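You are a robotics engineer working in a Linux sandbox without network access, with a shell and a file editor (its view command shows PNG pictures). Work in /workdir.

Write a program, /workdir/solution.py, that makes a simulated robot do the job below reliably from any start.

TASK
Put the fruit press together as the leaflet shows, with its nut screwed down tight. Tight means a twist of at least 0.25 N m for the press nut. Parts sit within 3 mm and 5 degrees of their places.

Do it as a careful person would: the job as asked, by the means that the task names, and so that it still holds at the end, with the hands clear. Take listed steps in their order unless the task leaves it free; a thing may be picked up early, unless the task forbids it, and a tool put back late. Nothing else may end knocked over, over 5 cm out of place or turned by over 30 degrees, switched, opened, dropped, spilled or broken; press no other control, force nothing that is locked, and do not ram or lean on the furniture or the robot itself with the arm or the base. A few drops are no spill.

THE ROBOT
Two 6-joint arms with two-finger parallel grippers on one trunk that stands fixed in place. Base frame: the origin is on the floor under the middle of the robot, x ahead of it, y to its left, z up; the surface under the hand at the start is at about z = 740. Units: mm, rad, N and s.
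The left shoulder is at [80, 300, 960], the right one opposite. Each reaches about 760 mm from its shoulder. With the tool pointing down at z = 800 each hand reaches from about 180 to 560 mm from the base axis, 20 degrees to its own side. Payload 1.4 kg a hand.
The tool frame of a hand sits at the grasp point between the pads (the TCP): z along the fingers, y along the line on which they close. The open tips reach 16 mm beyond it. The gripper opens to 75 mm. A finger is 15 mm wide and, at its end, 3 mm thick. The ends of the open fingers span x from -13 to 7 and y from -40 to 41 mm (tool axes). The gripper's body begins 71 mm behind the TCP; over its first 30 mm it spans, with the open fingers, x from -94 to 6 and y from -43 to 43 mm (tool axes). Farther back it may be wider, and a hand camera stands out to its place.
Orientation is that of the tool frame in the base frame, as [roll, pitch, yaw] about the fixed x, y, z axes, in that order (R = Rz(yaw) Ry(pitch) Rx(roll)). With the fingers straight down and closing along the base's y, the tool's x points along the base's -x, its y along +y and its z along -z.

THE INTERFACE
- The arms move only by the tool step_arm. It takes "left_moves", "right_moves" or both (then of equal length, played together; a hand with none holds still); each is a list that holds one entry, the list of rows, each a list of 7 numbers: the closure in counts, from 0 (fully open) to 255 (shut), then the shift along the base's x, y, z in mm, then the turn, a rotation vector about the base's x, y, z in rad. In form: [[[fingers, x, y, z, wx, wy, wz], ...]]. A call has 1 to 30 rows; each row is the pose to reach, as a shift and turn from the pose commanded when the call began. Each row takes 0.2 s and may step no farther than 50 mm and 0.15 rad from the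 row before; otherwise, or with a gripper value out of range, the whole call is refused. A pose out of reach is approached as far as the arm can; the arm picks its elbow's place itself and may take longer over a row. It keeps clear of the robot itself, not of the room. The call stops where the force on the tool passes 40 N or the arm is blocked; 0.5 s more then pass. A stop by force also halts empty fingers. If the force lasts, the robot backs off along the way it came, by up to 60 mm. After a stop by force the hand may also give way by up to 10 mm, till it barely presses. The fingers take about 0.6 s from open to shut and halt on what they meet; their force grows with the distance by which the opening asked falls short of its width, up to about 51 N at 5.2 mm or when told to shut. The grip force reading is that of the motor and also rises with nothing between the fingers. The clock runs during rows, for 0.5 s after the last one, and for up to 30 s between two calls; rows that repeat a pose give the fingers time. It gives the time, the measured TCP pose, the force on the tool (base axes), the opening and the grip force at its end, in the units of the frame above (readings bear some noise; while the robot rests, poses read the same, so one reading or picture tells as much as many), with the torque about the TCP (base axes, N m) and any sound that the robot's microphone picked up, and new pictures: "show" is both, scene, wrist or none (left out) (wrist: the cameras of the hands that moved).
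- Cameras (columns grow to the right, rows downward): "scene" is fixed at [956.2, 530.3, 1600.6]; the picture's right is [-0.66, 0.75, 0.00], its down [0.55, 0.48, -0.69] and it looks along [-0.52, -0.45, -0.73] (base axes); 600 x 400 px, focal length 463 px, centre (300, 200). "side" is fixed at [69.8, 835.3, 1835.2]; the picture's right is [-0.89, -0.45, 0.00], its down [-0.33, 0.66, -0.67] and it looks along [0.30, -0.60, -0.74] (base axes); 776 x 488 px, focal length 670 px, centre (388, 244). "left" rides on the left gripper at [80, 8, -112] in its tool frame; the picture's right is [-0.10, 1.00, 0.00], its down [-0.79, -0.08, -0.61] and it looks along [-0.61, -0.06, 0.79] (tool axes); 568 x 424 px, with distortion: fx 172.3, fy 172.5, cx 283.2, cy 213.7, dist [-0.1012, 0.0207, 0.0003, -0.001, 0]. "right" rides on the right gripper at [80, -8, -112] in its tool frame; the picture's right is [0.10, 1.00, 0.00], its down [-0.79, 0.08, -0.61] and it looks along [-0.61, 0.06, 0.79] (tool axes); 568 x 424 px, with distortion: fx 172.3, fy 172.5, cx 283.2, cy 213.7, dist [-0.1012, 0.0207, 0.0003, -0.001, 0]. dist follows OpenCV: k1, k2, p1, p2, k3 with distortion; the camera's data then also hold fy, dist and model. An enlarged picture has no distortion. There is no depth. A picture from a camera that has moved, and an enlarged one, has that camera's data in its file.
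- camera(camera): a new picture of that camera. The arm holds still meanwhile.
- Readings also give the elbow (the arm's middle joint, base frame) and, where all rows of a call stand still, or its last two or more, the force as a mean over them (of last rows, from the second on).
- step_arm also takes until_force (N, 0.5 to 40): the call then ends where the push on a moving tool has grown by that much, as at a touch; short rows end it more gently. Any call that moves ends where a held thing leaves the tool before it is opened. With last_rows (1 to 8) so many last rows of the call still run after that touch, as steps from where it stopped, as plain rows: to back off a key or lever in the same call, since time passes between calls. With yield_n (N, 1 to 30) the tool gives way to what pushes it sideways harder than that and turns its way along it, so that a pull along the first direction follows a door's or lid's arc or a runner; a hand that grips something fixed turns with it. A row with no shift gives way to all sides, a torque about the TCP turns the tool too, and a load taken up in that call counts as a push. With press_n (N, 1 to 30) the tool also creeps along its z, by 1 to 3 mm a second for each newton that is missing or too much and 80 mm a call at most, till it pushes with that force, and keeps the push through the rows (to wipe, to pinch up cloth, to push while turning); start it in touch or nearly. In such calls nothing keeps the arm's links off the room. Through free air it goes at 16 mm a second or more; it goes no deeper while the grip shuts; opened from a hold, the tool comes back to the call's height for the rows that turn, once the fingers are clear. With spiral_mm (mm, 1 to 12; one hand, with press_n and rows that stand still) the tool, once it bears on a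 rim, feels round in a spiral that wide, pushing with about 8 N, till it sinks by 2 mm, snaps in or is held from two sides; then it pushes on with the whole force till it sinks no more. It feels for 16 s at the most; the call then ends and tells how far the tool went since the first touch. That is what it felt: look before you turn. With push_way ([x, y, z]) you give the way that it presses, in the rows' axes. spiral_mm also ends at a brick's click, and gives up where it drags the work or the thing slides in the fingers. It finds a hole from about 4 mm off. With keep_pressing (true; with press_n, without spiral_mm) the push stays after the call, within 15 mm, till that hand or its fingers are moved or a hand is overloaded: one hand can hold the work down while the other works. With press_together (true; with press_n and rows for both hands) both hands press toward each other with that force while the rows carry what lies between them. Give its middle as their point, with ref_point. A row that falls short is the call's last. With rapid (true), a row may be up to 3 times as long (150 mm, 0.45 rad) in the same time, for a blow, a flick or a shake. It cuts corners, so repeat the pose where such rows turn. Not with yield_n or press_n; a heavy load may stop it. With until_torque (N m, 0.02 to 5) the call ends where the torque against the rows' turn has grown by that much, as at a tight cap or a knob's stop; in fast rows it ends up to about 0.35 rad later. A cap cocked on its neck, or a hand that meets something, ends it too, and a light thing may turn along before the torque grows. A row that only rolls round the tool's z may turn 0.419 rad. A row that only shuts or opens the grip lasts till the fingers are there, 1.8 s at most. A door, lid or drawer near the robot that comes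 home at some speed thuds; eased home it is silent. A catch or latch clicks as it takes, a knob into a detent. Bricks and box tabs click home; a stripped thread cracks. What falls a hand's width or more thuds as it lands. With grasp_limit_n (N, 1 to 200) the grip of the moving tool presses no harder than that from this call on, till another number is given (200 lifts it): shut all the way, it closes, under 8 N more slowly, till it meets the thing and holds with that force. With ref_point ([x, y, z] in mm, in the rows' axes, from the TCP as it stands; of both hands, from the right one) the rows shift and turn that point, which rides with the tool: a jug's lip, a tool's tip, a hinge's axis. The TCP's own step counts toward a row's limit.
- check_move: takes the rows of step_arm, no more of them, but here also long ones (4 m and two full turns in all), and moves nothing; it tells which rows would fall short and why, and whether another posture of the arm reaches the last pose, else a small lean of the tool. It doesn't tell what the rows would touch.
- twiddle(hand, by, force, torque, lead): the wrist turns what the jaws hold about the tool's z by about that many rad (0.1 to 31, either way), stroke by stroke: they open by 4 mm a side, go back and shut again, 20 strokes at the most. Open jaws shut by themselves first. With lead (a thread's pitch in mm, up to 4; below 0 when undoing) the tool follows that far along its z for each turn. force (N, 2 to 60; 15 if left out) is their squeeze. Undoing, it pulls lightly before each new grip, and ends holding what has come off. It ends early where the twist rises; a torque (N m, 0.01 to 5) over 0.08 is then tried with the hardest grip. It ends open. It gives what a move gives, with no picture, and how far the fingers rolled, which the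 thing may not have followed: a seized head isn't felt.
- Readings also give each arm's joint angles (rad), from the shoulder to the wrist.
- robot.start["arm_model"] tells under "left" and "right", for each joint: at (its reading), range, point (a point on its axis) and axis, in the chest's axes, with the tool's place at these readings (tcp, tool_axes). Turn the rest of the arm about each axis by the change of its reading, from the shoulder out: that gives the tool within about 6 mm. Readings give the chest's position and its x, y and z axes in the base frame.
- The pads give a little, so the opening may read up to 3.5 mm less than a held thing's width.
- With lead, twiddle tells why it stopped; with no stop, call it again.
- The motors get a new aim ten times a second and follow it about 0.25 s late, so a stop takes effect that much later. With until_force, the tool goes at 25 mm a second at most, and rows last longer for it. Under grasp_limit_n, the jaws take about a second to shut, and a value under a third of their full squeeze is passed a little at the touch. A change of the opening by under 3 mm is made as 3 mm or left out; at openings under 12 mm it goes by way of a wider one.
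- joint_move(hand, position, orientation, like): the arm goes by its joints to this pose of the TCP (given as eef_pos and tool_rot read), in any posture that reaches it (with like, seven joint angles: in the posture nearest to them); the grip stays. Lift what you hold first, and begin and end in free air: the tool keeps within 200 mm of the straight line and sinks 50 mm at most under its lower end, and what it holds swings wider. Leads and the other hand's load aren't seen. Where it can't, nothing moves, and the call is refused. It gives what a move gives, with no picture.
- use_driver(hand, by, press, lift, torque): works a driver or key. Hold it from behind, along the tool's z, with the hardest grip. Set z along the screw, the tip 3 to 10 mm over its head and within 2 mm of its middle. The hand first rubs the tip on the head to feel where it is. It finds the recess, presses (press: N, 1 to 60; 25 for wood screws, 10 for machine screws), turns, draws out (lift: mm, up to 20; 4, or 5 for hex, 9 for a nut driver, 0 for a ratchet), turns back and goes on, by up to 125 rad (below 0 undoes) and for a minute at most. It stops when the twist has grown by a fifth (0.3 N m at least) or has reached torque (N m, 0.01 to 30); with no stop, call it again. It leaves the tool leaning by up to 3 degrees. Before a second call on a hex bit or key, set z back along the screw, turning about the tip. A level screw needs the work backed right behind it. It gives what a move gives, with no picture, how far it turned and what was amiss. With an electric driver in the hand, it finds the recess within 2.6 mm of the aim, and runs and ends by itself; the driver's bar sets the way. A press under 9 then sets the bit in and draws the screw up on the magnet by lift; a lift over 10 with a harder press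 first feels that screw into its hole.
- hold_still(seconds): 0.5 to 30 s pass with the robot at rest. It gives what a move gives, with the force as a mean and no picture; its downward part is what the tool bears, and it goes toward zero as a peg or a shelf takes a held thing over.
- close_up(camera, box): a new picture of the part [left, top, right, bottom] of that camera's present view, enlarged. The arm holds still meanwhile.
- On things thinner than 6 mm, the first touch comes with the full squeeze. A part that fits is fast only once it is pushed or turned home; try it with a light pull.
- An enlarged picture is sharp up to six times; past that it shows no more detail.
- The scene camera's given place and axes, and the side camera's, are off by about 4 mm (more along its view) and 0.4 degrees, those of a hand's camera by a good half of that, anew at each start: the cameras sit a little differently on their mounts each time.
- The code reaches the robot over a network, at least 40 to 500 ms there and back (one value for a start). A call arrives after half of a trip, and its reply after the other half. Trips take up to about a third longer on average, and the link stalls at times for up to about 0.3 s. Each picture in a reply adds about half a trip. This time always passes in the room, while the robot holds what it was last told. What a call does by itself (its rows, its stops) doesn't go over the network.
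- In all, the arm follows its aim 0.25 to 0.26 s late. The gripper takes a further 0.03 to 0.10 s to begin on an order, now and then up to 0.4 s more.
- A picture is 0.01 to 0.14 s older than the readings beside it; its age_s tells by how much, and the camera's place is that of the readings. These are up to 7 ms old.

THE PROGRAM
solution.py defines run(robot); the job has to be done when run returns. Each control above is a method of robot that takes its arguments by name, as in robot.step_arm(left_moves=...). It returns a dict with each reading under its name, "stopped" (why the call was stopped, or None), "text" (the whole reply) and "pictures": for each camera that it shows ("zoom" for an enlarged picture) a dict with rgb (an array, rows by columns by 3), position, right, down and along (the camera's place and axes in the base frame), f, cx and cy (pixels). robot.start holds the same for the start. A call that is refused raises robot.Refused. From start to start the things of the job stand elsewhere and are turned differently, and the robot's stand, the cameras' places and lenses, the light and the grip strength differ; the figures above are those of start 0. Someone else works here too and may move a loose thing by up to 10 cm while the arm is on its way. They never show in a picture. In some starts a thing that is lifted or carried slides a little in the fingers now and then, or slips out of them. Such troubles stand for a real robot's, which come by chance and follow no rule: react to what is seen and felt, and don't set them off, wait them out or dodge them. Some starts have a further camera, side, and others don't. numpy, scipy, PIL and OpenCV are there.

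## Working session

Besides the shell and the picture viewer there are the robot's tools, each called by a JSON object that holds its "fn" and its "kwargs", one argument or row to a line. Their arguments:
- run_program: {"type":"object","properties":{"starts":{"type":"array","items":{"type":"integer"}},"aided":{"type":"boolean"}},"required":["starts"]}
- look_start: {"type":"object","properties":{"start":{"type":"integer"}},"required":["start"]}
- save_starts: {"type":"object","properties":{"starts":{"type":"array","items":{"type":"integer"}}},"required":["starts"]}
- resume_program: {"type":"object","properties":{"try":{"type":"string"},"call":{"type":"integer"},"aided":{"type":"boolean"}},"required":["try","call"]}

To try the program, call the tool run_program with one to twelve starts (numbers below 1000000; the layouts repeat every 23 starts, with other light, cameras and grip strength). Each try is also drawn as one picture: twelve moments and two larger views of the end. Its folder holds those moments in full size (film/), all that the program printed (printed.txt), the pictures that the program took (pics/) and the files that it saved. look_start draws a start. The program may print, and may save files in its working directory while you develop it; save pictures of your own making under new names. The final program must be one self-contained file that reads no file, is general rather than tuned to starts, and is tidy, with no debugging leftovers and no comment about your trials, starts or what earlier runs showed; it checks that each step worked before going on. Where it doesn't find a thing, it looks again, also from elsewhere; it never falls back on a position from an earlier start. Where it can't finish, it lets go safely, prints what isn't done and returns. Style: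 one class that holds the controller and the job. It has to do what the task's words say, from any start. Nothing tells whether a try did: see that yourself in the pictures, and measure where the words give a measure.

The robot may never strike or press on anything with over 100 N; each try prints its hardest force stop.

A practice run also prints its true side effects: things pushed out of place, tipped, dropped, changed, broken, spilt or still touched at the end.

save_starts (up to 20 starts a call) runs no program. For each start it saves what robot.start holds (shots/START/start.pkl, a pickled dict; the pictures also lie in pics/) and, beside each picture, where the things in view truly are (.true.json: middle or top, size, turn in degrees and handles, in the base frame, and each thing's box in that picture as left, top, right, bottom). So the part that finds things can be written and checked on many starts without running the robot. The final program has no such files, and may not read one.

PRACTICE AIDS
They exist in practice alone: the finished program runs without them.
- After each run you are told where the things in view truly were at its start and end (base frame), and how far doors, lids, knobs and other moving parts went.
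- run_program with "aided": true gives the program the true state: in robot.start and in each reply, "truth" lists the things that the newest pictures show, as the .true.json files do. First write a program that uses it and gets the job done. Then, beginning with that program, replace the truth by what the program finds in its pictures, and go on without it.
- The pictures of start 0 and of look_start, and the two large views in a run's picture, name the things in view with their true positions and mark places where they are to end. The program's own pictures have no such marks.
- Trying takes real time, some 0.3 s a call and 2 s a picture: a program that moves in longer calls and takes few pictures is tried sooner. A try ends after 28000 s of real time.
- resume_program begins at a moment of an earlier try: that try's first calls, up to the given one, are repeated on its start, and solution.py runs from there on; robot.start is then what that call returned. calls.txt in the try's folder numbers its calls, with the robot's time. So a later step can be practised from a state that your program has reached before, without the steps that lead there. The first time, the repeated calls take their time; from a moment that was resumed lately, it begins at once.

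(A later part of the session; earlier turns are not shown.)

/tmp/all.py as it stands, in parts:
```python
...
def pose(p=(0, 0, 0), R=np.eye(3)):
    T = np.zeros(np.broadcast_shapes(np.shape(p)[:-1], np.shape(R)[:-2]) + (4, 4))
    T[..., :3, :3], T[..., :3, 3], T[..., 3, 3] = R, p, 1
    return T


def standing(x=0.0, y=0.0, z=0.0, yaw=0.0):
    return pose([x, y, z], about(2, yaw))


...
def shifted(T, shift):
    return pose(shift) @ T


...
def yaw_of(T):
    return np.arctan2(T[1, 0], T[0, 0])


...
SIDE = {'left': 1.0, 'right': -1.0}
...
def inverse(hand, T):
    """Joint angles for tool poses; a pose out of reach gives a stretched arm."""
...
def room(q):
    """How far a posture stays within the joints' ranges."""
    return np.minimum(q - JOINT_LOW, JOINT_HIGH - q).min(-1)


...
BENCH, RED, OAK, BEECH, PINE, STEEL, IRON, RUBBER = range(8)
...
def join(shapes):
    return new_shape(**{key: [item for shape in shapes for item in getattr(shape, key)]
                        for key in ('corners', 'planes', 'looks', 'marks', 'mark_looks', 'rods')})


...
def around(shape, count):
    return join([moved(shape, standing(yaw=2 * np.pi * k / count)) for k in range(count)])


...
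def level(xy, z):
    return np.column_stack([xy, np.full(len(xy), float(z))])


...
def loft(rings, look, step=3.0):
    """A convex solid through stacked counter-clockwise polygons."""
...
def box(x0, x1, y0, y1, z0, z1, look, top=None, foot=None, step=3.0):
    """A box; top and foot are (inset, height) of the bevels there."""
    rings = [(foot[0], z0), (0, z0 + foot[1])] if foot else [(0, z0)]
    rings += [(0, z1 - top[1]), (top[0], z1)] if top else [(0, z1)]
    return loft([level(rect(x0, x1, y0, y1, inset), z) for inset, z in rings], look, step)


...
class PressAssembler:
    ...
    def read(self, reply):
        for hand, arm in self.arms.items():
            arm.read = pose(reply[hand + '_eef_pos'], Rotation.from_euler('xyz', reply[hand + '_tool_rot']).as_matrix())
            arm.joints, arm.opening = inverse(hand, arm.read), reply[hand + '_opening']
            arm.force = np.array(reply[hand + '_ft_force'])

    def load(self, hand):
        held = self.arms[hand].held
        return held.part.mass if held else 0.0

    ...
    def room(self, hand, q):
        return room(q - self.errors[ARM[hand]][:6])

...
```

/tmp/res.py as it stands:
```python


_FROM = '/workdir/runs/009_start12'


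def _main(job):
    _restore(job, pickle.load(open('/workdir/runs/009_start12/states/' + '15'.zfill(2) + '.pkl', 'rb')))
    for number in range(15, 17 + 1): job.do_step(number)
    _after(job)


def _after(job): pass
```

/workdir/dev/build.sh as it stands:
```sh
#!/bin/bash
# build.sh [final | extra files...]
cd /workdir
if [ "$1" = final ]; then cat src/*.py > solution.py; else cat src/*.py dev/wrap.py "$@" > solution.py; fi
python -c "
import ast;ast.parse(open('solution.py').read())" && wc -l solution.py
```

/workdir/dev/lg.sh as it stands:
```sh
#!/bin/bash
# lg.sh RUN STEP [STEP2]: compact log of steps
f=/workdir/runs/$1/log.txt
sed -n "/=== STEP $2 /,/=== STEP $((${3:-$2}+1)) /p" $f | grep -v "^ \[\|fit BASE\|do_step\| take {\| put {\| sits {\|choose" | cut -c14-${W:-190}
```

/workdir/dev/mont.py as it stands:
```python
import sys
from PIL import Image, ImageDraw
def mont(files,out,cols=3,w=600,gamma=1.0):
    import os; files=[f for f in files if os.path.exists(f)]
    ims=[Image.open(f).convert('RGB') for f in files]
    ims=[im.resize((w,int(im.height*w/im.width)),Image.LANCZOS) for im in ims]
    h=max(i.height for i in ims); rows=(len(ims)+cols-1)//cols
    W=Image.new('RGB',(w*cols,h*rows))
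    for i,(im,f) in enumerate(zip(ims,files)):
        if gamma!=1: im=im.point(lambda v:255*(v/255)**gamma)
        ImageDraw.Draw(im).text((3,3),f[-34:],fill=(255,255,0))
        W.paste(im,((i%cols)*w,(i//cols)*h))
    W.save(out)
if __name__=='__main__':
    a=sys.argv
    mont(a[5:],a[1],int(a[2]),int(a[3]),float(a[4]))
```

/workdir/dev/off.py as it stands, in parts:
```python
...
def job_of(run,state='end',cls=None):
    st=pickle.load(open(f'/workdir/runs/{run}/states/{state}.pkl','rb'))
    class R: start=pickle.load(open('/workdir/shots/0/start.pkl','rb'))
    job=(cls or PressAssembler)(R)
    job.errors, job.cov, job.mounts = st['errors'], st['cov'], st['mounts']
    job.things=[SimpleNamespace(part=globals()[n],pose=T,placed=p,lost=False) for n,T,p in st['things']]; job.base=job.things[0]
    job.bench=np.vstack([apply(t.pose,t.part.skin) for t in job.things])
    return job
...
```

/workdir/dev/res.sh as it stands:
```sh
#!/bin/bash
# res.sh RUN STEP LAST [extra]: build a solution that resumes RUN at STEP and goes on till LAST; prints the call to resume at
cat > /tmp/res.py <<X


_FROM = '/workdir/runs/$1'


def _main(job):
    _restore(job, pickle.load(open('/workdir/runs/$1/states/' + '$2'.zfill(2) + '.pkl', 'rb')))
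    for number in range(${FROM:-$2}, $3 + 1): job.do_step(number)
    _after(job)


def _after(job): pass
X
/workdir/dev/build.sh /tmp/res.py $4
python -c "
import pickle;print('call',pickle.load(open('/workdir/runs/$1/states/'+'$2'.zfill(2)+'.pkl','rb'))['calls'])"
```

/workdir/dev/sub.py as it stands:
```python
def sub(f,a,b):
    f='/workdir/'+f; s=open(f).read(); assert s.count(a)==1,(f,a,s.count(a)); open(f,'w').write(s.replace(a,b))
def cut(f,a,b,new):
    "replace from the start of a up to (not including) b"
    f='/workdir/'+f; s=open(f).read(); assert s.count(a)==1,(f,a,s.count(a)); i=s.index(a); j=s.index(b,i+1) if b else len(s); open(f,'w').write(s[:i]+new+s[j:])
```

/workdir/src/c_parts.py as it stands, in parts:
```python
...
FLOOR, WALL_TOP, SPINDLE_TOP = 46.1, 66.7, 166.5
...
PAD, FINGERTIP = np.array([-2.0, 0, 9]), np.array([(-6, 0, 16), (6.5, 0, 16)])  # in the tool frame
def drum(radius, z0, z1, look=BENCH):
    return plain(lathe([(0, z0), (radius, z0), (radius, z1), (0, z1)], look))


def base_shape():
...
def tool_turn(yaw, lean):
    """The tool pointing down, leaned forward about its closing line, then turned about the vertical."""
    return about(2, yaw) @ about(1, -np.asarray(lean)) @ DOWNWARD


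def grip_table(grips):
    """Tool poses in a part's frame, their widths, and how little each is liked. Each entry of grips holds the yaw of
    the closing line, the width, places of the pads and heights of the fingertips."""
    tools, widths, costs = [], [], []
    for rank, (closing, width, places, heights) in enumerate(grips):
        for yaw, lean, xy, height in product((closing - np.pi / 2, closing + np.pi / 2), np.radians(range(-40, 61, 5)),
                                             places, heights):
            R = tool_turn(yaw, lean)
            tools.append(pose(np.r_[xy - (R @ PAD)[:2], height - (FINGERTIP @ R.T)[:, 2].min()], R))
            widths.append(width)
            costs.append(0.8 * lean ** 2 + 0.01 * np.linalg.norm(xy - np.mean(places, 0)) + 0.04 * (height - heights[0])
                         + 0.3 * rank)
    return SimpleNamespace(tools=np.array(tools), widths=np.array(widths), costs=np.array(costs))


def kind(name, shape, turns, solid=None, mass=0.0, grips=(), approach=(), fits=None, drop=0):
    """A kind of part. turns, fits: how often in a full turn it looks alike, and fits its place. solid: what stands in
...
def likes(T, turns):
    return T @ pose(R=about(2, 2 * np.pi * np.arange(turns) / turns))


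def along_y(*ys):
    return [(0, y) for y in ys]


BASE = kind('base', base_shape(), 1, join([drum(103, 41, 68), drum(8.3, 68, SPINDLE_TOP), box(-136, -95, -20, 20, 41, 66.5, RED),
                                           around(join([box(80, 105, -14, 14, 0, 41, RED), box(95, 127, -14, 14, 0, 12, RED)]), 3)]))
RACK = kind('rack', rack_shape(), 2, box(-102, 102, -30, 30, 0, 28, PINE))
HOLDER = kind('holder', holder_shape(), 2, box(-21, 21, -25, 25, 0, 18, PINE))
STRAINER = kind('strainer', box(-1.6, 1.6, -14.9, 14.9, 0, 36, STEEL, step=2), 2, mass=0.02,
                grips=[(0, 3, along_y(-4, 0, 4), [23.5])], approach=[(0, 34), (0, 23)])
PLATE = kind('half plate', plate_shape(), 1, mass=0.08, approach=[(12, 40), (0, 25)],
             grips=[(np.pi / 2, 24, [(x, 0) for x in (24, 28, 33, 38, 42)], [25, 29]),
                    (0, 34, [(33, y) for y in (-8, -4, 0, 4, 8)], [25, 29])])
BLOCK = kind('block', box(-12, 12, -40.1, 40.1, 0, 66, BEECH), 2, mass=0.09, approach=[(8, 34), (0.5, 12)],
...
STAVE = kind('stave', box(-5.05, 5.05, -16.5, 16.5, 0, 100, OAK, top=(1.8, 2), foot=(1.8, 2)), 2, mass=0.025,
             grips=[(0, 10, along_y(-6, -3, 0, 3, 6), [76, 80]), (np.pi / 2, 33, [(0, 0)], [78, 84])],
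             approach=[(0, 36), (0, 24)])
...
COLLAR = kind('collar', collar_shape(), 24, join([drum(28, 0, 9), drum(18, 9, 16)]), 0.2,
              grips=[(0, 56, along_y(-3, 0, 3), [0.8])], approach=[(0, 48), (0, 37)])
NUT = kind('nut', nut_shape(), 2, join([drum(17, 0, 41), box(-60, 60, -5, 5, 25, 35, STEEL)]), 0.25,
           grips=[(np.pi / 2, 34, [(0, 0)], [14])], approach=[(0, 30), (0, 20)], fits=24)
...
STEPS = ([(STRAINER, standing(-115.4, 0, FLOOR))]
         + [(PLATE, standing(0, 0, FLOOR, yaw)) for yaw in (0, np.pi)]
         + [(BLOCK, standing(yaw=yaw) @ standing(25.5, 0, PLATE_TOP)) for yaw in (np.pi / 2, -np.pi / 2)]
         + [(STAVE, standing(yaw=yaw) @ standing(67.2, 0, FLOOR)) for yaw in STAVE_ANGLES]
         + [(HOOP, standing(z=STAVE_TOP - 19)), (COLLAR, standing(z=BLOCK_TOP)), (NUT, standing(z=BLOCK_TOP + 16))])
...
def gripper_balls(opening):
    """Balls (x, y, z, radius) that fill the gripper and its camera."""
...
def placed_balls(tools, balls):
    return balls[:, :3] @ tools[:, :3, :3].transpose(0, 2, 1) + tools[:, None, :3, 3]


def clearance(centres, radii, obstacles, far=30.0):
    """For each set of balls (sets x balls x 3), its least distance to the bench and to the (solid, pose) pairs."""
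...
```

```bash
cd /workdir && dev/lg.sh 011_start12 15 16 | grep -v "call .* [lr] 1 miss" | head -52; f=runs/011_start12/fits; python dev/mont.py pics/m006.png 3 540 1 $(ls $f/*HOOP* | tail -3) $(ls $f/*COLLAR* | head -3)
```

```text
 === STEP 15 after call 355
   -> {thing=hoop[662.9 285.7 740.0 y2.3 t0.0] hand=left merit=3.96 start=[662.9 285.7 740.0 y92.3 t0.0] end=[0.0 0.0 127.1 y70.0 t0.0] shifts=[ 0.  0. 34.  0.  0. 23.] final=Tr
   travel left [653.9 355.4 807.1 y-177.7 t150.0]
    . call 356 l 15 miss [0.17 1.55 0.39] F [-0.9 -0.7  0.4] open 28.9
   fit HOOP (v1) sup 0.68 n 172 [-4.1 1.0 -1.4 | -0.0 0.6 0.1] [658.8 286.7 738.6 y92.3 t0.6] TRUE-EST [ 1.13 -2.75  0.92] yaw -100.0 tilt 0
   . call 358 l 2 miss [ 0.04  0.67 -1.85] F [ 5.8  0.1 -0.3] open 28.9
   . call 359 l 3 miss [ 1.51 -0.92  0.83] F [-2.5 -0.1  0.3] open 28.9
   . call 367 l 4 miss [2.83 1.72 2.72] F [ 1.2  0.6 -2.5] open 13.6
   travel left [539.0 18.3 926.6 y160.1 t150.3]
    . call 368 l 14 miss [-1.54 -2.85  4.67] F [-4.9  2.7 -3.6] open 13.6
   examine_hold left
    fit HOOP (v2 v3) sup 0.74 n 257 [-3.3 -2.5 4.6 | -4.0 1.5 -0.6] [517.8 -55.4 910.6 y69.5 t4.5] TRUE-EST [-1.98  0.5  -2.07] yaw -124.0 tilt 4
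   . call 371 l 2 miss [-0.28 -0.37  3.24] F [-4.   3.6 -2.7] open 13.6
   lower left [522.3 -50.1 875.1 y70.1 t0.0] 15.00
    . call 374 l 4 miss [ 0.53 -0.59  1.76] F [ 3.  -1.5 -0.7] open 13.6
    -> True
   leave left
    . call 377 l 4 miss [ 0.66 -0.54 -2.57] F [-4.4  2.7 -1.8] open 23.5
   fit HOOP (v4 v5) sup 0.67 n 345 [-1.9 0.9 -0.1 | -0.8 0.2 -0.1] [520.9 -49.8 866.3 y70.0 t1.0] TRUE-EST [-1.89  1.6  -0.8 ] yaw -124.0 tilt 0
   -> .
 === STEP 16 after call 379
   -> {thing=collar[386.2 94.7 740.0 y-0.0 t0.0] hand=right merit=3.27 start=[386.2 94.7 740.0 y-120.0 t0.0] end=[0.0 0.0 134.1 y-0.0 t0.0] shifts=[ 0.  0. 48.  0.  0. 37.] fina
   travel right [384.5 95.7 797.8 y-30.0 t155.0]
    park left
     . call 380 l 26 miss [ 0.27 -0.2   2.24] F [1.5 1.2 0.4] open 23.5
    . call 382 r 35 miss [-5.86  4.5  -1.97] F [-2.6 -5.2 -0.4] open 70.0
   fit COLLAR (v6) sup 0.17 n 87 [-1.6 3.1 -0.1 | 0.1 -0.0 -0.0] [384.7 97.9 739.9 y-120.0 t0.1] TRUE-EST [-0.66 -3.83  0.09] yaw -81.0 tilt 0
   TROUBLE the collar is not where it was
  recover
   . call 385 r 4 miss [-0.28 -0.8  -1.45] F [-0.4 -2.5 -0.5] open 75.1
  hunt collar[386.2 94.7 740.0 y-120.0 t0.0]
   travel left [389.8 88.2 952.5 y148.5 t171.4]
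    park right
     . call 387 r 35 miss [-2.13 -2.28  3.09] F [ 1.8 -1.   0.7] open 75.1
    . call 388 l 22 miss [-1.79 -0.12 -2.92] F [-2.2  2.  -0.2] open 74.5
   find collar (((v7 v8) <(1956, 3)>))
    -> ([386.0 94.8 740.0 y0.0 t0.0])
   -> {thing=collar[386.0 94.8 740.0 y0.0 t0.0] hand=right merit=3.27 start=[386.0 94.8 740.0 y-120.0 t0.0] end=[0.0 0.0 134.1 y-0.0 t0.0] shifts=[ 0.  0. 48.  0.  0. 37.] final
   travel right [384.3 95.8 797.8 y-30.0 t155.0]
    park left
     . call 391 l 22 miss [0.39 0.31 1.42] F [0.3 0.7 0.8] open 74.5
    . call 393 r 35 miss [-2.74  2.23 -0.05] F [-0.4 -2.5  1.3] open 70.0
   fit COLLAR (v9) sup 0.21 n 86 [-0.7 2.5 2.2 | 0.0 0.0 -0.0] [385.3 97.3 742.2 y-120.0 t0.0] TRUE-EST [-1.32 -3.29 -2.2 ] yaw -81.0 tilt 0
   TROUBLE the collar is not where it was
  recover
   . call 396 r 4 miss [-0.67 -1.39 -1.96] F [ 0.1  0.  -1.2] open 75.1
  hunt collar[386.0 94.8 740.0 y-120.0 t0.0]
   travel left [389.8 88.3 952.5 y148.5 t171.4]
    park right
     . call 398 r 35 miss [-1.62 -2.61  3.52] F [0.  0.2 0.3] open 75.1
    . call 399 l 22 miss [-0.08  0.4  -3.68] F [-0.6  1.3  0.1] open 74.5
   find collar (((v10 v11) <(1957, 3)>))
```

View /workdir/pics/m006.png

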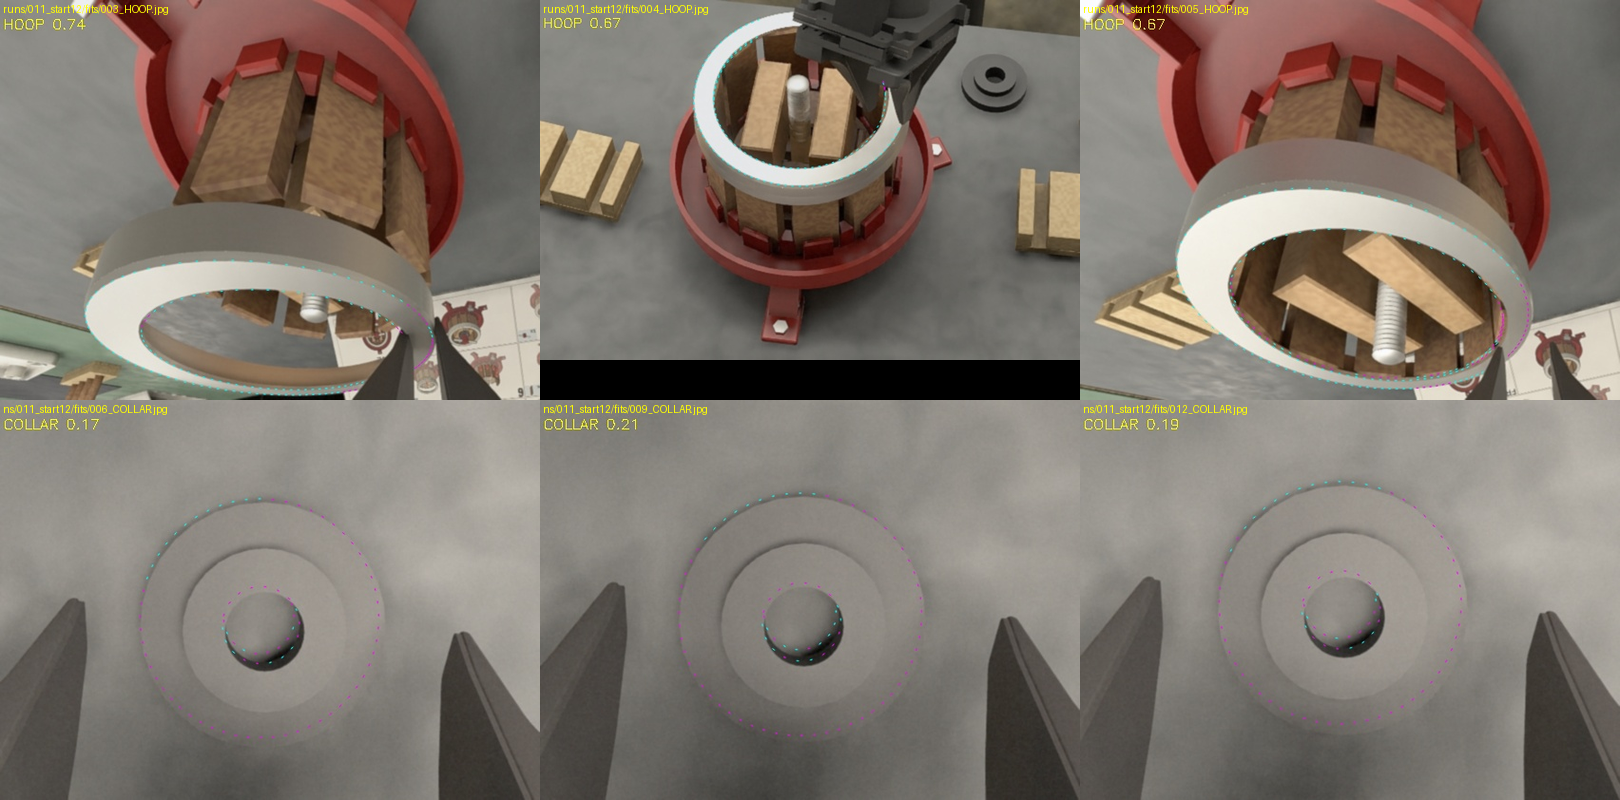

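```bash
cd /workdir && cat > dev/w4.py <<'E'
exec(open('/workdir/dev/off.py').read())
def explore(B,part,place,obst,grips,gap=8,leans=range(-70,81,5),top=4):
    for hand in SIDE:
      for closing,width,places,heights in grips:
        rows=[]
        for yaw,lean,xy,h in product((closing-np.pi/2,closing+np.pi/2),np.radians(leans),places,heights):
            R=tool_turn(yaw,lean); rows.append((pose(np.r_[xy-(R@PAD)[:2],h-(FINGERTIP@R.T)[:,2].min()],R),np.degrees(yaw),np.degrees(lean),xy,h))
        G=np.array([r[0] for r in rows]); best=[]
        for S in likes(B@place,part.fits):
            stops=[shifted(S@G,s) for s in [np.zeros(3),*(part.approach@(B@place)[:3,:3].T)]]
            spare=np.min([room(inverse(hand,T)) for T in stops],0); balls=gripper_balls(width+gap)
            ok=np.nonzero(spare>0.0)[0]
            if not len(ok): continue
            clear=np.min([clearance(placed_balls(T[ok],balls),balls[:,3],obst,8) for T in stops],0)
            best+=[(min(spare[i]/0.2,1)+1.5*min(c/5,1),spare[i],c,np.degrees(yaw_of(S)),*rows[i][1:]) for i,c in zip(ok,clear)]
        best.sort(key=lambda r:-r[0])
        for b in best[:top]: print(' ',hand,width,'score %.2f spare %.2f clear %.1f part-yaw %.0f yaw %.0f lean %.0f'%b[:6],b[6],b[7])
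if __name__=='__main__':
  for xy in ((571,-2),(565,-40),(520,-50)):
    B=standing(*xy,740); obst=[(BASE.solid,B)]; print(xy,'PLATE')
    explore(B,PLATE,STEPS[1][1],obst,[(np.pi/2,24,[(x,0) for x in (22,28,33,38,44)],[25,29,33]),(0,34,[(33,y) for y in (-10,-5,0,5,10)],[25,29,33]),(np.pi/2,7,[(x,s*42.6) for x in (10,16,22) for s in (1,-1)],[23])],top=3)
E
python dev/w4.py
```

```text
(571, -2) PLATE
  left 24 score 1.45 spare 0.72 clear 1.5 part-yaw 0 yaw 0 lean 55 (22, 0) 33
  left 24 score 1.10 spare 0.73 clear 0.3 part-yaw 0 yaw 0 lean 55 (22, 0) 29
  left 24 score 0.17 spare 0.38 clear -2.8 part-yaw 0 yaw 0 lean 45 (22, 0) 33
  left 34 score 1.53 spare 0.25 clear 1.8 part-yaw 0 yaw -90 lean 80 (33, 10) 33
  left 34 score 1.31 spare 0.16 clear 1.7 part-yaw 0 yaw -90 lean 75 (33, 10) 25
  left 34 score 1.28 spare 0.15 clear 1.7 part-yaw 0 yaw -90 lean 75 (33, 10) 29
  left 7 score 1.36 spare 0.99 clear 1.2 part-yaw 0 yaw 0 lean 55 (10, 42.6) 23
  left 7 score 1.36 spare 0.58 clear 1.2 part-yaw 0 yaw 0 lean 55 (10, -42.6) 23
  left 7 score 1.34 spare 1.04 clear 1.1 part-yaw 0 yaw 0 lean 60 (10, 42.6) 23
  right 24 score 1.45 spare 0.74 clear 1.5 part-yaw 0 yaw 0 lean 55 (22, 0) 33
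  right 24 score 1.10 spare 0.75 clear 0.3 part-yaw 0 yaw 0 lean 55 (22, 0) 29
  right 24 score 0.17 spare 0.40 clear -2.8 part-yaw 0 yaw 0 lean 45 (22, 0) 33
  right 34 score 1.53 spare 0.24 clear 1.8 part-yaw 0 yaw 90 lean 80 (33, -10) 33
  right 34 score 1.32 spare 0.16 clear 1.7 part-yaw 0 yaw 90 lean 75 (33, -10) 25
  right 34 score 1.28 spare 0.15 clear 1.7 part-yaw 0 yaw 90 lean 75 (33, -10) 29
  right 7 score 1.36 spare 0.61 clear 1.2 part-yaw 0 yaw 0 lean 55 (10, 42.6) 23
  right 7 score 1.36 spare 1.00 clear 1.2 part-yaw 0 yaw 0 lean 55 (10, -42.6) 23
  right 7 score 1.34 spare 0.74 clear 1.1 part-yaw 0 yaw 0 lean 60 (10, 42.6) 23
(565, -40) PLATE
  left 24 score 1.45 spare 0.55 clear 1.5 part-yaw 0 yaw 0 lean 55 (22, 0) 33
  left 24 score 1.10 spare 0.56 clear 0.3 part-yaw 0 yaw 0 lean 55 (22, 0) 29
  left 24 score -0.10 spare 0.51 clear -3.7 part-yaw 0 yaw 0 lean 55 (28, 0) 29
  left 34 score 1.53 spare 0.30 clear 1.8 part-yaw 0 yaw -90 lean 80 (33, 10) 33
  left 34 score 1.52 spare 0.20 clear 1.7 part-yaw 0 yaw -90 lean 75 (33, 10) 25
  left 34 score 1.51 spare 0.20 clear 1.7 part-yaw 0 yaw -90 lean 75 (33, 10) 29
  left 7 score 1.36 spare 0.87 clear 1.2 part-yaw 0 yaw 0 lean 55 (10, 42.6) 23
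  left 7 score 1.36 spare 0.34 clear 1.2 part-yaw 0 yaw 0 lean 55 (10, -42.6) 23
  left 7 score 1.34 spare 0.98 clear 1.1 part-yaw 0 yaw 0 lean 60 (10, 42.6) 23
  right 24 score 1.45 spare 0.94 clear 1.5 part-yaw 0 yaw 0 lean 55 (22, 0) 33
  right 24 score 1.10 spare 0.94 clear 0.3 part-yaw 0 yaw 0 lean 55 (22, 0) 29
  right 24 score 0.17 spare 0.66 clear -2.8 part-yaw 0 yaw 0 lean 45 (22, 0) 33
  right 34 score 1.52 spare 0.22 clear 1.7 part-yaw 0 yaw 90 lean 75 (33, -10) 25
  right 34 score 1.52 spare 0.21 clear 1.7 part-yaw 0 yaw 90 lean 75 (33, -10) 29
  right 34 score 1.52 spare 0.21 clear 1.7 part-yaw 0 yaw 90 lean 75 (33, -10) 33
  right 7 score 1.36 spare 0.84 clear 1.2 part-yaw 0 yaw 0 lean 55 (10, 42.6) 23
  right 7 score 1.36 spare 1.13 clear 1.2 part-yaw 0 yaw 0 lean 55 (10, -42.6) 23
  right 7 score 1.34 spare 0.95 clear 1.1 part-yaw 0 yaw 0 lean 60 (10, 42.6) 23
(520, -50) PLATE
  left 24 score 1.45 spare 0.77 clear 1.5 part-yaw 0 yaw 0 lean 55 (22, 0) 33
  left 24 score 1.10 spare 0.77 clear 0.3 part-yaw 0 yaw 0 lean 55 (22, 0) 29
  left 24 score 0.17 spare 0.47 clear -2.8 part-yaw 0 yaw 0 lean 45 (22, 0) 33
  left 34 score 1.53 spare 0.34 clear 1.8 part-yaw 0 yaw -90 lean 80 (33, 10) 33
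  left 34 score 1.52 spare 0.40 clear 1.7 part-yaw 0 yaw -90 lean 75 (33, 10) 25
  left 34 score 1.52 spare 0.40 clear 1.7 part-yaw 0 yaw -90 lean 75 (33, 10) 29
  left 7 score 1.36 spare 0.97 clear 1.2 part-yaw 0 yaw 0 lean 55 (10, 42.6) 23
  left 7 score 1.36 spare 0.58 clear 1.2 part-yaw 0 yaw 0 lean 55 (10, -42.6) 23
  left 7 score 1.34 spare 0.92 clear 1.1 part-yaw 0 yaw 0 lean 60 (10, 42.6) 23
  right 24 score 1.45 spare 1.05 clear 1.5 part-yaw 0 yaw 0 lean 55 (22, 0) 33
  right 24 score 1.10 spare 1.05 clear 0.3 part-yaw 0 yaw 0 lean 55 (22, 0) 29
  right 24 score 0.17 spare 0.97 clear -2.8 part-yaw 0 yaw 0 lean 45 (22, 0) 33
  right 34 score 1.52 spare 0.27 clear 1.7 part-yaw 0 yaw 90 lean 75 (33, -10) 25
  right 34 score 1.52 spare 0.27 clear 1.7 part-yaw 0 yaw 90 lean 75 (33, -10) 29
  right 34 score 1.52 spare 0.27 clear 1.7 part-yaw 0 yaw 90 lean 75 (33, -10) 33
  right 7 score 1.36 spare 0.98 clear 1.2 part-yaw 0 yaw 0 lean 55 (10, 42.6) 23
  right 7 score 1.36 spare 1.07 clear 1.2 part-yaw 0 yaw 0 lean 55 (10, -42.6) 23
  right 7 score 1.34 spare 0.93 clear 1.1 part-yaw 0 yaw 0 lean 60 (10, 42.6) 23
```

```bash
cd /workdir && cat > dev/w5.py <<'E'
exec(open('/workdir/dev/w4.py').read().replace("__name__=='__main__'","0"))
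for B in (standing(571,-2,740),standing(520,-50,740),standing(440,362,740,np.pi/4)):
    obst=[(BASE.solid,B)]+[(p.solid,B@T) for p,T in STEPS[:16]]; print(P(B),'COLLAR')
    explore(B,COLLAR,STEPS[16][1],obst,[(0,56,along_y(0),[0.8]),(0,36,along_y(0),[9.])],top=2)
    print('NUT'); obst+=[(COLLAR.solid,B@STEPS[16][1])]
    explore(B,NUT,STEPS[17][1],obst,[(np.pi/2,34,[(0,0)],[8,14])],top=2)
for s in (2,5,11):
    J=job_of('008_start%d'%s); print(s,[(t.part.name,P(t.pose)) for t in J.things if t.part is not STAVE])
E
python dev/w5.py; python - <<'E'
import json
for s in range(20):
    seen={}
    for c in ('scene','side','left','right'):
        try: d=json.load(open(f'/workdir/shots/{s}/pics/000_{c}.true.json'))
        except Exception: continue
        d=d if isinstance(d,list) else d.get('things',d)
        for t in d:
            if 'stave' not in t['name']: seen[(t['name'][-5:],*map(int,t['centre'][:2]),int(t['yaw']))]=1
    print(s,sorted(seen))
E
```

```text
[571.0 -2.0 740.0 y0.0 t0.0] COLLAR
  left 56 score 2.34 spare 0.27 clear 4.5 part-yaw 0 yaw -90 lean 65 (0, 0) 0.8
  left 56 score 2.34 spare 0.27 clear 4.5 part-yaw 180 yaw 90 lean 65 (0, 0) 0.8
  left 36 score 2.50 spare 0.23 clear 8.0 part-yaw 0 yaw -90 lean 65 (0, 0) 9.0
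  left 36 score 2.50 spare 0.41 clear 8.0 part-yaw 0 yaw -90 lean 70 (0, 0) 9.0
  right 56 score 2.34 spare 0.28 clear 4.5 part-yaw 0 yaw 90 lean 65 (0, 0) 0.8
  right 56 score 2.34 spare 0.28 clear 4.5 part-yaw 180 yaw -90 lean 65 (0, 0) 0.8
  right 36 score 2.50 spare 0.24 clear 8.0 part-yaw 0 yaw 90 lean 65 (0, 0) 9.0
  right 36 score 2.50 spare 0.41 clear 8.0 part-yaw 0 yaw 90 lean 70 (0, 0) 9.0
NUT
  left 34 score 2.50 spare 0.42 clear 8.0 part-yaw 0 yaw 0 lean 45 (0, 0) 8
  left 34 score 2.50 spare 0.39 clear 8.0 part-yaw 0 yaw 0 lean 45 (0, 0) 14
  right 34 score 2.50 spare 0.45 clear 8.0 part-yaw 0 yaw 0 lean 45 (0, 0) 8
  right 34 score 2.50 spare 0.42 clear 8.0 part-yaw 0 yaw 0 lean 45 (0, 0) 14
[520.0 -50.0 740.0 y0.0 t0.0] COLLAR
  left 56 score 2.50 spare 0.26 clear 6.3 part-yaw 0 yaw -90 lean 50 (0, 0) 0.8
  left 56 score 2.50 spare 0.43 clear 6.7 part-yaw 0 yaw -90 lean 55 (0, 0) 0.8
  left 36 score 2.50 spare 0.21 clear 8.0 part-yaw 0 yaw -90 lean 50 (0, 0) 9.0
  left 36 score 2.50 spare 0.40 clear 8.0 part-yaw 0 yaw -90 lean 55 (0, 0) 9.0
  right 56 score 2.50 spare 0.32 clear 5.9 part-yaw 0 yaw 90 lean 40 (0, 0) 0.8
  right 56 score 2.50 spare 0.44 clear 5.9 part-yaw 0 yaw 90 lean 45 (0, 0) 0.8
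  right 36 score 2.50 spare 0.27 clear 8.0 part-yaw 0 yaw 90 lean 40 (0, 0) 9.0
  right 36 score 2.50 spare 0.40 clear 8.0 part-yaw 0 yaw 90 lean 45 (0, 0) 9.0
NUT
  left 34 score 2.50 spare 0.24 clear 8.0 part-yaw 0 yaw 0 lean 40 (0, 0) 8
  left 34 score 2.50 spare 0.46 clear 8.0 part-yaw 0 yaw 0 lean 45 (0, 0) 8
  right 34 score 2.50 spare 0.28 clear 8.0 part-yaw 0 yaw 0 lean 25 (0, 0) 8
  right 34 score 2.50 spare 0.24 clear 8.0 part-yaw 0 yaw 0 lean 25 (0, 0) 14
[440.0 362.0 740.0 y45.0 t0.0] COLLAR
  left 56 score 2.50 spare 0.37 clear 5.0 part-yaw 45 yaw -90 lean 10 (0, 0) 0.8
  left 56 score 2.50 spare 0.44 clear 5.4 part-yaw 45 yaw -90 lean 15 (0, 0) 0.8
  left 36 score 2.50 spare 0.27 clear 8.0 part-yaw 45 yaw -90 lean 5 (0, 0) 9.0
  left 36 score 2.50 spare 0.34 clear 8.0 part-yaw 45 yaw -90 lean 10 (0, 0) 9.0
  right 56 score -1.13 spare 0.09 clear -5.3 part-yaw 150 yaw -90 lean 80 (0, 0) 0.8
  right 56 score -1.13 spare 0.09 clear -5.3 part-yaw -30 yaw 90 lean 80 (0, 0) 0.8
  right 36 score 0.81 spare 0.07 clear 1.6 part-yaw 150 yaw -90 lean 80 (0, 0) 9.0
  right 36 score 0.81 spare 0.07 clear 1.6 part-yaw -30 yaw 90 lean 80 (0, 0) 9.0
NUT
  left 34 score 2.50 spare 0.29 clear 8.0 part-yaw 45 yaw 0 lean 5 (0, 0) 8
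  left 34 score 2.50 spare 0.26 clear 8.0 part-yaw 45 yaw 0 lean 5 (0, 0) 14
  right 34 score 1.89 spare 0.08 clear 7.7 part-yaw -120 yaw 180 lean 80 (0, 0) 8
  right 34 score 1.89 spare 0.08 clear 7.7 part-yaw 60 yaw 0 lean 80 (0, 0) 8
2 [('base', '[574.6 0.9 740.0 y0.1 t0.0]'), ('rack', '[552.1 -272.5 740.0 y91.4 t0.0]'), ('rack', '[535.8 235.6 740.0 y86.9 t0.0]'), ('block', '[754.8 -193.5 740.0 y78.5 t0.0]'), ('block', '[657.6 -319.4 740.0 y68.1 t0.0]'), ('half plate', '[429.5 -132.7 740.0 y26.6 t0.0]'), ('half plate', '[434.3 -279.0 740.0 y-17.7 t0.0]'), ('holder', '[455.1 230.2 740.0 y-8.7 t0.0]'), ('strainer', '[455.1 230.2 748.0 y-8.7 t0.0]'), ('collar', '[874.0 -38.0 740.0 y0.0 t0.0]'), ('hoop', '[678.4 293.4 740.0 y-4.0 t0.0]'), ('nut', '[642.1 94.5 740.0 y150.0 t0.0]')]
5 [('base', '[435.2 366.0 740.0 y45.0 t0.0]'), ('rack', '[599.9 195.4 740.0 y137.8 t0.0]'), ('block', '[700.7 258.7 740.0 y106.5 t0.0]'), ('block', '[578.1 386.1 740.0 y138.4 t0.0]'), ('half plate', '[433.5 158.4 740.0 y74.6 t0.0]'), ('half plate', '[616.3 14.4 740.0 y48.5 t0.0]'), ('holder', '[198.3 421.3 740.0 y39.1 t0.0]'), ('strainer', '[198.3 421.3 748.0 y39.1 t0.0]'), ('collar', '[287.9 318.2 740.0 y-0.0 t0.0]'), ('hoop', '[375.9 683.1 740.0 y9.7 t0.0]'), ('rack', '[258.6 538.9 740.0 y131.0 t0.0]'), ('nut', '[421.1 486.0 740.0 y170.0 t0.0]')]
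11 [('base', '[438.0 367.3 740.0 y45.1 t0.0]'), ('rack', '[639.9 127.4 740.0 y137.7 t0.0]'), ('rack', '[237.8 556.7 740.0 y141.4 t0.0]'), ('block', '[731.3 235.7 740.0 y-11.4 t0.0]'), ('block', '[578.9 311.6 740.0 y166.8 t0.0]'), ('half plate', '[512.5 50.5 740.0 y35.1 t0.0]'), ('half plate', '[434.4 178.6 740.0 y65.2 t0.0]'), ('collar', '[626.1 589.7 740.0 y0.2 t0.0]'), ('hoop', '[334.1 728.4 740.0 y-0.9 t0.0]')]
0 [(' hoop', 645, 303, -83), ('block', 621, -247, -86), ('block', 625, -346, -74), ('ollar', 372, 59, -102), ('plate', 375, -368, -88), ('plate', 390, -110, -117)]
1 [(' hoop', 684, 297, -81), ('block', 603, -233, -96), ('block', 614, -321, -75), ('ollar', 436, 129, -105), ('plate', 387, -385, -110), ('plate', 409, -163, -87)]
2 [(' hoop', 675, 291, -92), ('block', 652, -320, -112), ('block', 749, -194, -101), ('ollar', 457, 53, -85), ('plate', 451, -121, -63), ('plate', 458, -288, -108)]
3 [(' hoop', 687, 285, -85), ('block', 590, -260, -80), ('block', 640, -332, -119), ('ollar', 380, 60, -74), ('plate', 387, -240, -68), ('plate', 394, -419, -72)]
4 [(' hoop', 650, 260, -90), ('block', 622, -306, -82), ('block', 644, -232, -65), ('ollar', 418, 121, -100), ('plate', 395, -168, -65), ('plate', 412, -400, -80)]
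5 [(' hoop', 379, 684, -74), ('block', 580, 386, -41), ('block', 703, 260, -74), ('ollar', 292, 318, -73), ('plate', 444, 190, -15), ('plate', 639, 39, -41)]
6 [(' hoop', 759, 242, -102), ('block', 694, -257, -84), ('block', 696, -350, -85), ('ollar', 443, 75, -101), ('plate', 428, -384, -86), ('plate', 433, -249, -98)]
7 [(' hoop', 751, 243, -87), ('block', 683, -183, -66), ('block', 685, -280, -72), ('ollar', 420, 58, -80), ('plate', 432, -374, -93), ('plate', 435, -227, -108)]
8 [(' hoop', 741, 164, -110), ('block', 632, -319, -117), ('block', 663, -404, -101), ('ollar', 379, -97, -98), ('plate', 411, -334, -84), ('plate', 421, -480, -83)]
9 [(' hoop', 637, 316, -67), ('block', 605, -275, -80), ('block', 616, -188, -70), ('ollar', 401, 87, -67), ('plate', 387, -159, -112), ('plate', 399, -426, -77)]
10 [(' hoop', 699, 240, -82), ('block', 599, -349, -107), ('block', 653, -217, -111), ('ollar', 400, 35, -87), ('plate', 372, -242, -86), ('plate', 400, -408, -70)]
11 [(' hoop', 335, 726, -13), ('block', 579, 311, -15), ('block', 730, 236, -12), ('ollar', 271, 380, -61), ('plate', 447, 206, -25), ('plate', 536, 68, -55)]
12 [(' hoop', 660, 284, -100), ('block', 644, -338, -93), ('block', 651, -243, -91), ('ollar', 384, 94, -81), ('plate', 377, -245, -95), ('plate', 394, -399, -118)]
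13 [(' hoop', 738, 265, -64), ('block', 607, -283, -91), ('block', 627, -209, -127), ('ollar', 373, 1, -83), ('plate', 395, -190, -69), ('plate', 403, -336, -74)]
14 [(' hoop', 731, 331, -82), ('block', 671, -199, -101), ('block', 674, -251, -91), ('ollar', 427, 177, -84), ('plate', 443, -290, -84), ('plate', 443, -80, -94)]
15 [(' hoop', 739, 265, -100), ('block', 534, -204, -116), ('block', 637, -249, -96), ('ollar', 379, 125, -73), ('plate', 384, -407, -95), ('plate', 401, -245, -83)]
16 [(' hoop', 711, 284, -65), ('block', 618, -295, -90), ('block', 629, -181, -93), ('ollar', 398, 7, -85), ('plate', 391, -111, -89), ('plate', 400, -384, -79)]
17 [(' hoop', 691, 266, -72), ('block', 601, -174, -104), ('block', 602, -365, -120), ('ollar', 371, 115, -79), ('plate', 368, -366, -91), ('plate', 391, -137, -80)]
18 [(' hoop', 681, 290, -67), ('block', 619, -146, -93), ('block', 648, -239, -77), ('ollar', 398, 47, -95), ('plate', 408, -252, -109), ('plate', 411, -430, -99)]
19 [(' hoop', 713, 275, -84), ('block', 604, -265, -94), ('block', 625, -340, -108), ('ollar', 382, 26, -100), ('plate', 412, -253, -75), ('plate', 415, -435, -91)]
```

```bash
cd /workdir && python - <<'E'
exec(open('/workdir/dev/sub.py').read())
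c='src/c_parts.py'
sub(c,"np.radians(range(-40, 61, 5))","np.radians(range(-40, 71, 5))")
sub(c,"costs.append(0.8 * lean ** 2 +","costs.append(0.8 * (lean - 0.2) ** 2 +")
cut(c,"BASE = kind('base'","RACK = kind",'''BASE = kind('base', base_shape(), 1, join([
    around(loft([level([(55, -23), (103, -43), (103, 43), (55, 23)], z) for z in (41, 67)], RED), 8), drum(60, 41, 55),
    drum(8.3, 55, SPINDLE_TOP), box(-136, -95, -20, 20, 41, 66.5, RED),
    around(join([box(80, 105, -14, 14, 0, 41, RED), box(95, 127, -14, 14, 0, 12, RED)]), 3)]))
''')
sub(c,"loft([level([(55, -23), (103, -43), (103, 43), (55, 23)], z) for z in (41, 67)], RED), 8)","loft([level([(55, -15), (101, -27), (101, 27), (55, 15)], z) for z in (41, 67)], RED), 12)")
sub(c,"""[(x, 0) for x in (24, 28, 33, 38, 42)], [25, 29]),
                    (0, 34, [(33, y) for y in (-8, -4, 0, 4, 8)], [25, 29])])""","""[(x, 0) for x in (22, 27, 33, 38, 42)], [25, 29, 32]),
                    (0, 34, [(33, y) for y in (-8, -4, 0, 4, 8)], [25, 29]),
                    (np.pi / 2, 7, list(product((11, 17), (-42.6, 42.6))), [22])])""")
sub(c,"grips=[(0, 56, along_y(-3, 0, 3), [0.8])]","grips=[(0, 36, [(0, 0)], [8.5])]")
E
dev/res.sh 011_start12 16 17
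```

```text
1588 solution.py
call 379
```

{"fn": "resume_program", "kwargs": {
  "try": "011_start12",
  "call": 379,
  "aided": true
}}

```text
start 12: the program ran to its end; ended at 843 s after 59 calls; force stops 0; side effects: pr nut is still touched; picture: runs/012_start12/film.png
truly, at the start (base frame, mm): oak stave middle [509.0, 307.0, 798.0], turned -89.0 degrees; oak stave middle [510.0, 265.0, 798.0], turned -89.0 degrees; oak stave middle [511.0, 223.0, 798.0], turned -89.0 degrees; oak stave middle [511.0, 181.0, 798.0], turned -89.0 degrees; oak stave middle [512.0, 139.0, 798.0], turned -89.0 degrees; oak stave middle [527.0, -209.0, 798.0], turned -98.0 degrees; oak stave middle [522.0, -250.0, 798.0], turned -98.0 degrees; oak stave middle [516.0, -292.0, 798.0], turned -98.0 degrees; oak stave middle [510.0, -334.0, 798.0], turned -98.0 degrees; oak stave middle [505.0, -375.0, 798.0], turned -98.0 degrees; steel hoop middle [660.0, 284.0, 751.0], turned -100.0 degrees; half plate middle [377.0, -245.0, 761.0], turned -95.0 degrees; press block middle [651.0, -243.0, 773.0], turned -91.0 degrees; half plate middle [394.0, -399.0, 761.0], turned -118.0 degrees; press block middle [644.0, -338.0, 773.0], turned -93.0 degrees; thrust collar middle [384.0, 94.0, 748.0], turned -81.0 degrees
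truly, at the end (base frame, mm): oak stave middle [457.0, -71.0, 835.0], turned -162.0 degrees; oak stave middle [520.0, 17.0, 835.0], turned -90.0 degrees; oak stave middle [584.0, -30.0, 835.0], turned -162.0 degrees; oak stave middle [456.0, -29.0, 835.0], turned 162.0 degrees; oak stave middle [559.0, 3.0, 835.0], turned -126.0 degrees; oak stave middle [481.0, -104.0, 835.0], turned -126.0 degrees; oak stave middle [481.0, 4.0, 835.0], turned -54.0 degrees; oak stave middle [520.0, -116.0, 835.0], turned -90.0 degrees; oak stave middle [559.0, -103.0, 835.0], turned -54.0 degrees; oak stave middle [584.0, -70.0, 835.0], turned -18.0 degrees; steel hoop middle [519.0, -48.0, 877.0], turned -124.0 degrees; half plate middle [490.0, -49.0, 806.0], turned 90.0 degrees; press block middle [521.0, -25.0, 840.0], turned -90.0 degrees; half plate middle [550.0, -50.0, 806.0], turned -90.0 degrees; press block middle [520.0, -75.0, 840.0], turned -91.0 degrees; thrust collar middle [520.0, -51.0, 881.0], turned -35.0 degrees
the nut is not seen in the fingers; trying again
 "solution.py", line 1407, in do_step
    self.recover()
    ~~~~~~~~~~~~^^
  File "solution.py", line 1507, in outer
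    try: r = inner(self, *a, **kw)
             ~~~~~^^^^^^^^^^^^^^^^
  File "solution.py", line 1374, in recover
    raise RuntimeError('still holding')
RuntimeError: still holding
```

```bash
cd /workdir && dev/lg.sh 012_start12 16 17 | grep -v "call .* [lr] 1 miss" | head -62; f=runs/012_start12/fits; python dev/mont.py pics/m007.png 4 420 1 $(ls $f/*COLLAR* | head -5) $(ls $f/*NUT* | head -7)
```

```text
 === STEP 16 after call 379
   -> {thing=collar[386.2 94.7 740.0 y-0.0 t0.0] hand=left merit=4.03 start=[386.2 94.7 740.0 y-0.0 t0.0] end=[0.0 0.0 134.1 y45.0 t0.0] shifts=[ 0.  0. 48.  0.  0. 37.] final=T
   travel left [386.2 101.5 805.3 y90.0 t145.0]
    . call 380 l 21 miss [1.12 2.5  1.89] F [0.5 0.2 0.9] open 49.6
   fit COLLAR (v1) sup 0.75 n 138 [-1.3 -1.3 1.7 | 0.0 -0.0 0.0] [384.9 93.4 741.7 y-0.0 t0.0] TRUE-EST [-0.93  0.62 -1.72] yaw -81.0 tilt 0
   . call 384 l 3 miss [-1.26 -1.2  -0.34] F [0.2 0.1 2.3] open 49.6
   . call 387 l 4 miss [ 0.18  0.05 -0.88] F [-1.1  0.4 -4. ] open 34.3
   travel left [518.2 -46.0 947.8 y135.1 t144.8]
    . call 388 l 21 miss [ 0.39 -1.58  1.2 ] F [-3.4  3.9 -3.4] open 34.3
   examine_hold left
    fit COLLAR (v2 v3) sup 0.66 n 220 [-0.2 -0.3 0.2 | -0.1 0.3 0.0] [522.5 -52.1 923.3 y45.0 t0.3] TRUE-EST [-2.5   0.04 -1.27] yaw -35.0 tilt 0
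   lower left [522.3 -50.1 874.1 y45.1 t0.0] 37.00
    . call 394 l 3 miss [ 0.19  0.15 -0.58] F [ 3.  -2.2 -1.3] open 34.3
    . call 395 l 6 miss [ 0.53 -0.67  3.57] F [ 0.9 -0.9  3.1] open 34.3
    -> True
   leave left
    . call 398 l 4 miss [-0.07  0.21 -2.75] F [-3.   2.1 -0.9] open 44.5
   fit COLLAR (v4 v5) sup 0.73 n 233 [-0.2 -0.3 -0.6 | 0.4 0.2 0.0] [522.7 -51.0 874.6 y45.2 t0.2] TRUE-EST [-2.65  0.04 -1.59] yaw -35.0 tilt 0
   -> .
 === STEP 17 after call 400
   -> {thing=nut[387.0 337.3 740.0 y94.9 t0.0] hand=left merit=4.03 start=[387.0 337.3 740.0 y94.9 t0.0] end=[0.0 0.0 150.1 y-45.0 t0.0] shifts=[ 0.  0. 30.  0.  0. 20.] final=T
   travel left [387.6 330.5 810.8 y-85.1 t145.0]
    . call 401 l 22 miss [-3.47  0.06 -0.24] F [2.  0.2 0.6] open 47.6
   fit NUT (v6) sup 0.64 n 140 [-2.2 -0.9 0.3 | 0.1 0.3 -3.1] [384.8 336.5 740.3 y91.8 t0.3] 
   . call 403 l 2 miss [-1.11  0.28 -1.01] F [1.1 0.2 0.6] open 47.6
   . call 404 l 3 miss [-0.51  0.16 -1.31] F [-0.5  0.4  0.1] open 47.6
   . call 406 l 4 miss [-1.95  0.9   0.13] F [ 0.3  0.2 -4.2] open 33.7
   travel left [517.5 -45.3 952.3 y135.1 t145.2]
    . call 407 l 23 miss [-0.65 -1.09  0.24] F [-5.6  4.7 -5.4] open 33.7
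   examine_hold left
    fit NUT (v7 v8) sup 0.50 n 198 [-1.3 0.3 0.8 | -0.4 0.3 -0.7] [519.7 -51.7 920.8 y-46.3 t0.3] 
   lower left [522.4 -50.2 890.1 y-44.9 t0.0] 20.00
    . call 417 l 3 miss [-0.02  0.04  4.12] F [ 4.2 -3.2 -0.2] open 33.7
    jiggle left [518.6 -45.9 932.6 y135.4 t145.3] 3
     . call 418 l 17 miss [-0.44  0.56  0.43] F [-3.2  0.8 -1.4] open 33.3
    . call 419 l 3 miss [-0.76 -1.29 14.81] F [ 5.3 -3.1  1.9] open 33.7
    jiggle left [518.6 -45.9 931.8 y135.4 t145.3] 3
     . call 420 l 17 miss [-0.7   0.16  1.44] F [ 0.3 -0.5  0.1] open 33.3
    jiggle left [518.6 -45.9 931.3 y135.4 t145.3] 6
     . call 421 l 17 miss [-0.81  0.22  0.91] F [ 4.5 -4.2  4.5] open 33.3
    jiggle left [518.6 -45.9 930.2 y135.4 t145.3] 9
     . call 422 l 17 miss [-1.49  0.11  0.63] F [-1.5  0.4  3.8] open 33.3
    -> False
   . call 423 l 2 miss [ -0.99   0.39 -13.32] F [-2.2  2.3 -4.5] open 33.3
   examine_hold left
    fit NUT (v9 v10) sup 0.53 n 190 [0.0 -0.1 -0.5 | -0.4 0.0 1.8] [521.6 -50.1 902.0 y-43.5 t1.1] 
   . call 426 l 2 miss [ 1.53 -1.    4.48] F [-0.8  0.6 -4. ] open 33.3
   lower left [522.4 -50.2 890.1 y-44.9 t0.0] 20.00
    . call 430 l 3 miss [-0.45 -0.81  3.25] F [ 4.9 -3.1  0.5] open 33.3
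    jiggle left [518.7 -45.9 932.3 y133.4 t145.5] 3
     . call 431 l 17 miss [0.27 0.78 1.32] F [ 4.  -3.8 -1.2] open 33.3
    . call 432 l 3 miss [ 0.29 -1.08 14.14] F [ 4.6 -0.7  3.6] open 33.3
    jiggle left [518.7 -45.9 931.7 y133.4 t145.5] 3
     . call 433 l 17 miss [-0.18 -0.2   2.04] F [ 8.  -3.5  2. ] open 33.3
    jiggle left [518.7 -45.9 931.7 y133.4 t145.5] 6
     . call 434 l 17 miss [-1.33 -0.76  0.43] F [-1.5  1.3  0.5] open 33.3
    jiggle left [518.7 -45.9 930.2 y133.4 t145.5] 9
     . call 435 l 17 miss [-1.5  -0.58  0.62] F [ 3.4 -2.2  7. ] open 33.3
    -> False
   . call 436 l 2 miss [ -0.43   0.54 -13.97] F [-3.4  2.9 -4.6] open 33.3
   examine_hold left
    fit NUT (v11 v12) sup 0.37 n 204 [-0.1 -0.4 0.1 | 0.5 0.7 -0.8] [521.9 -50.0 902.2 y-46.4 t2.1] 
```

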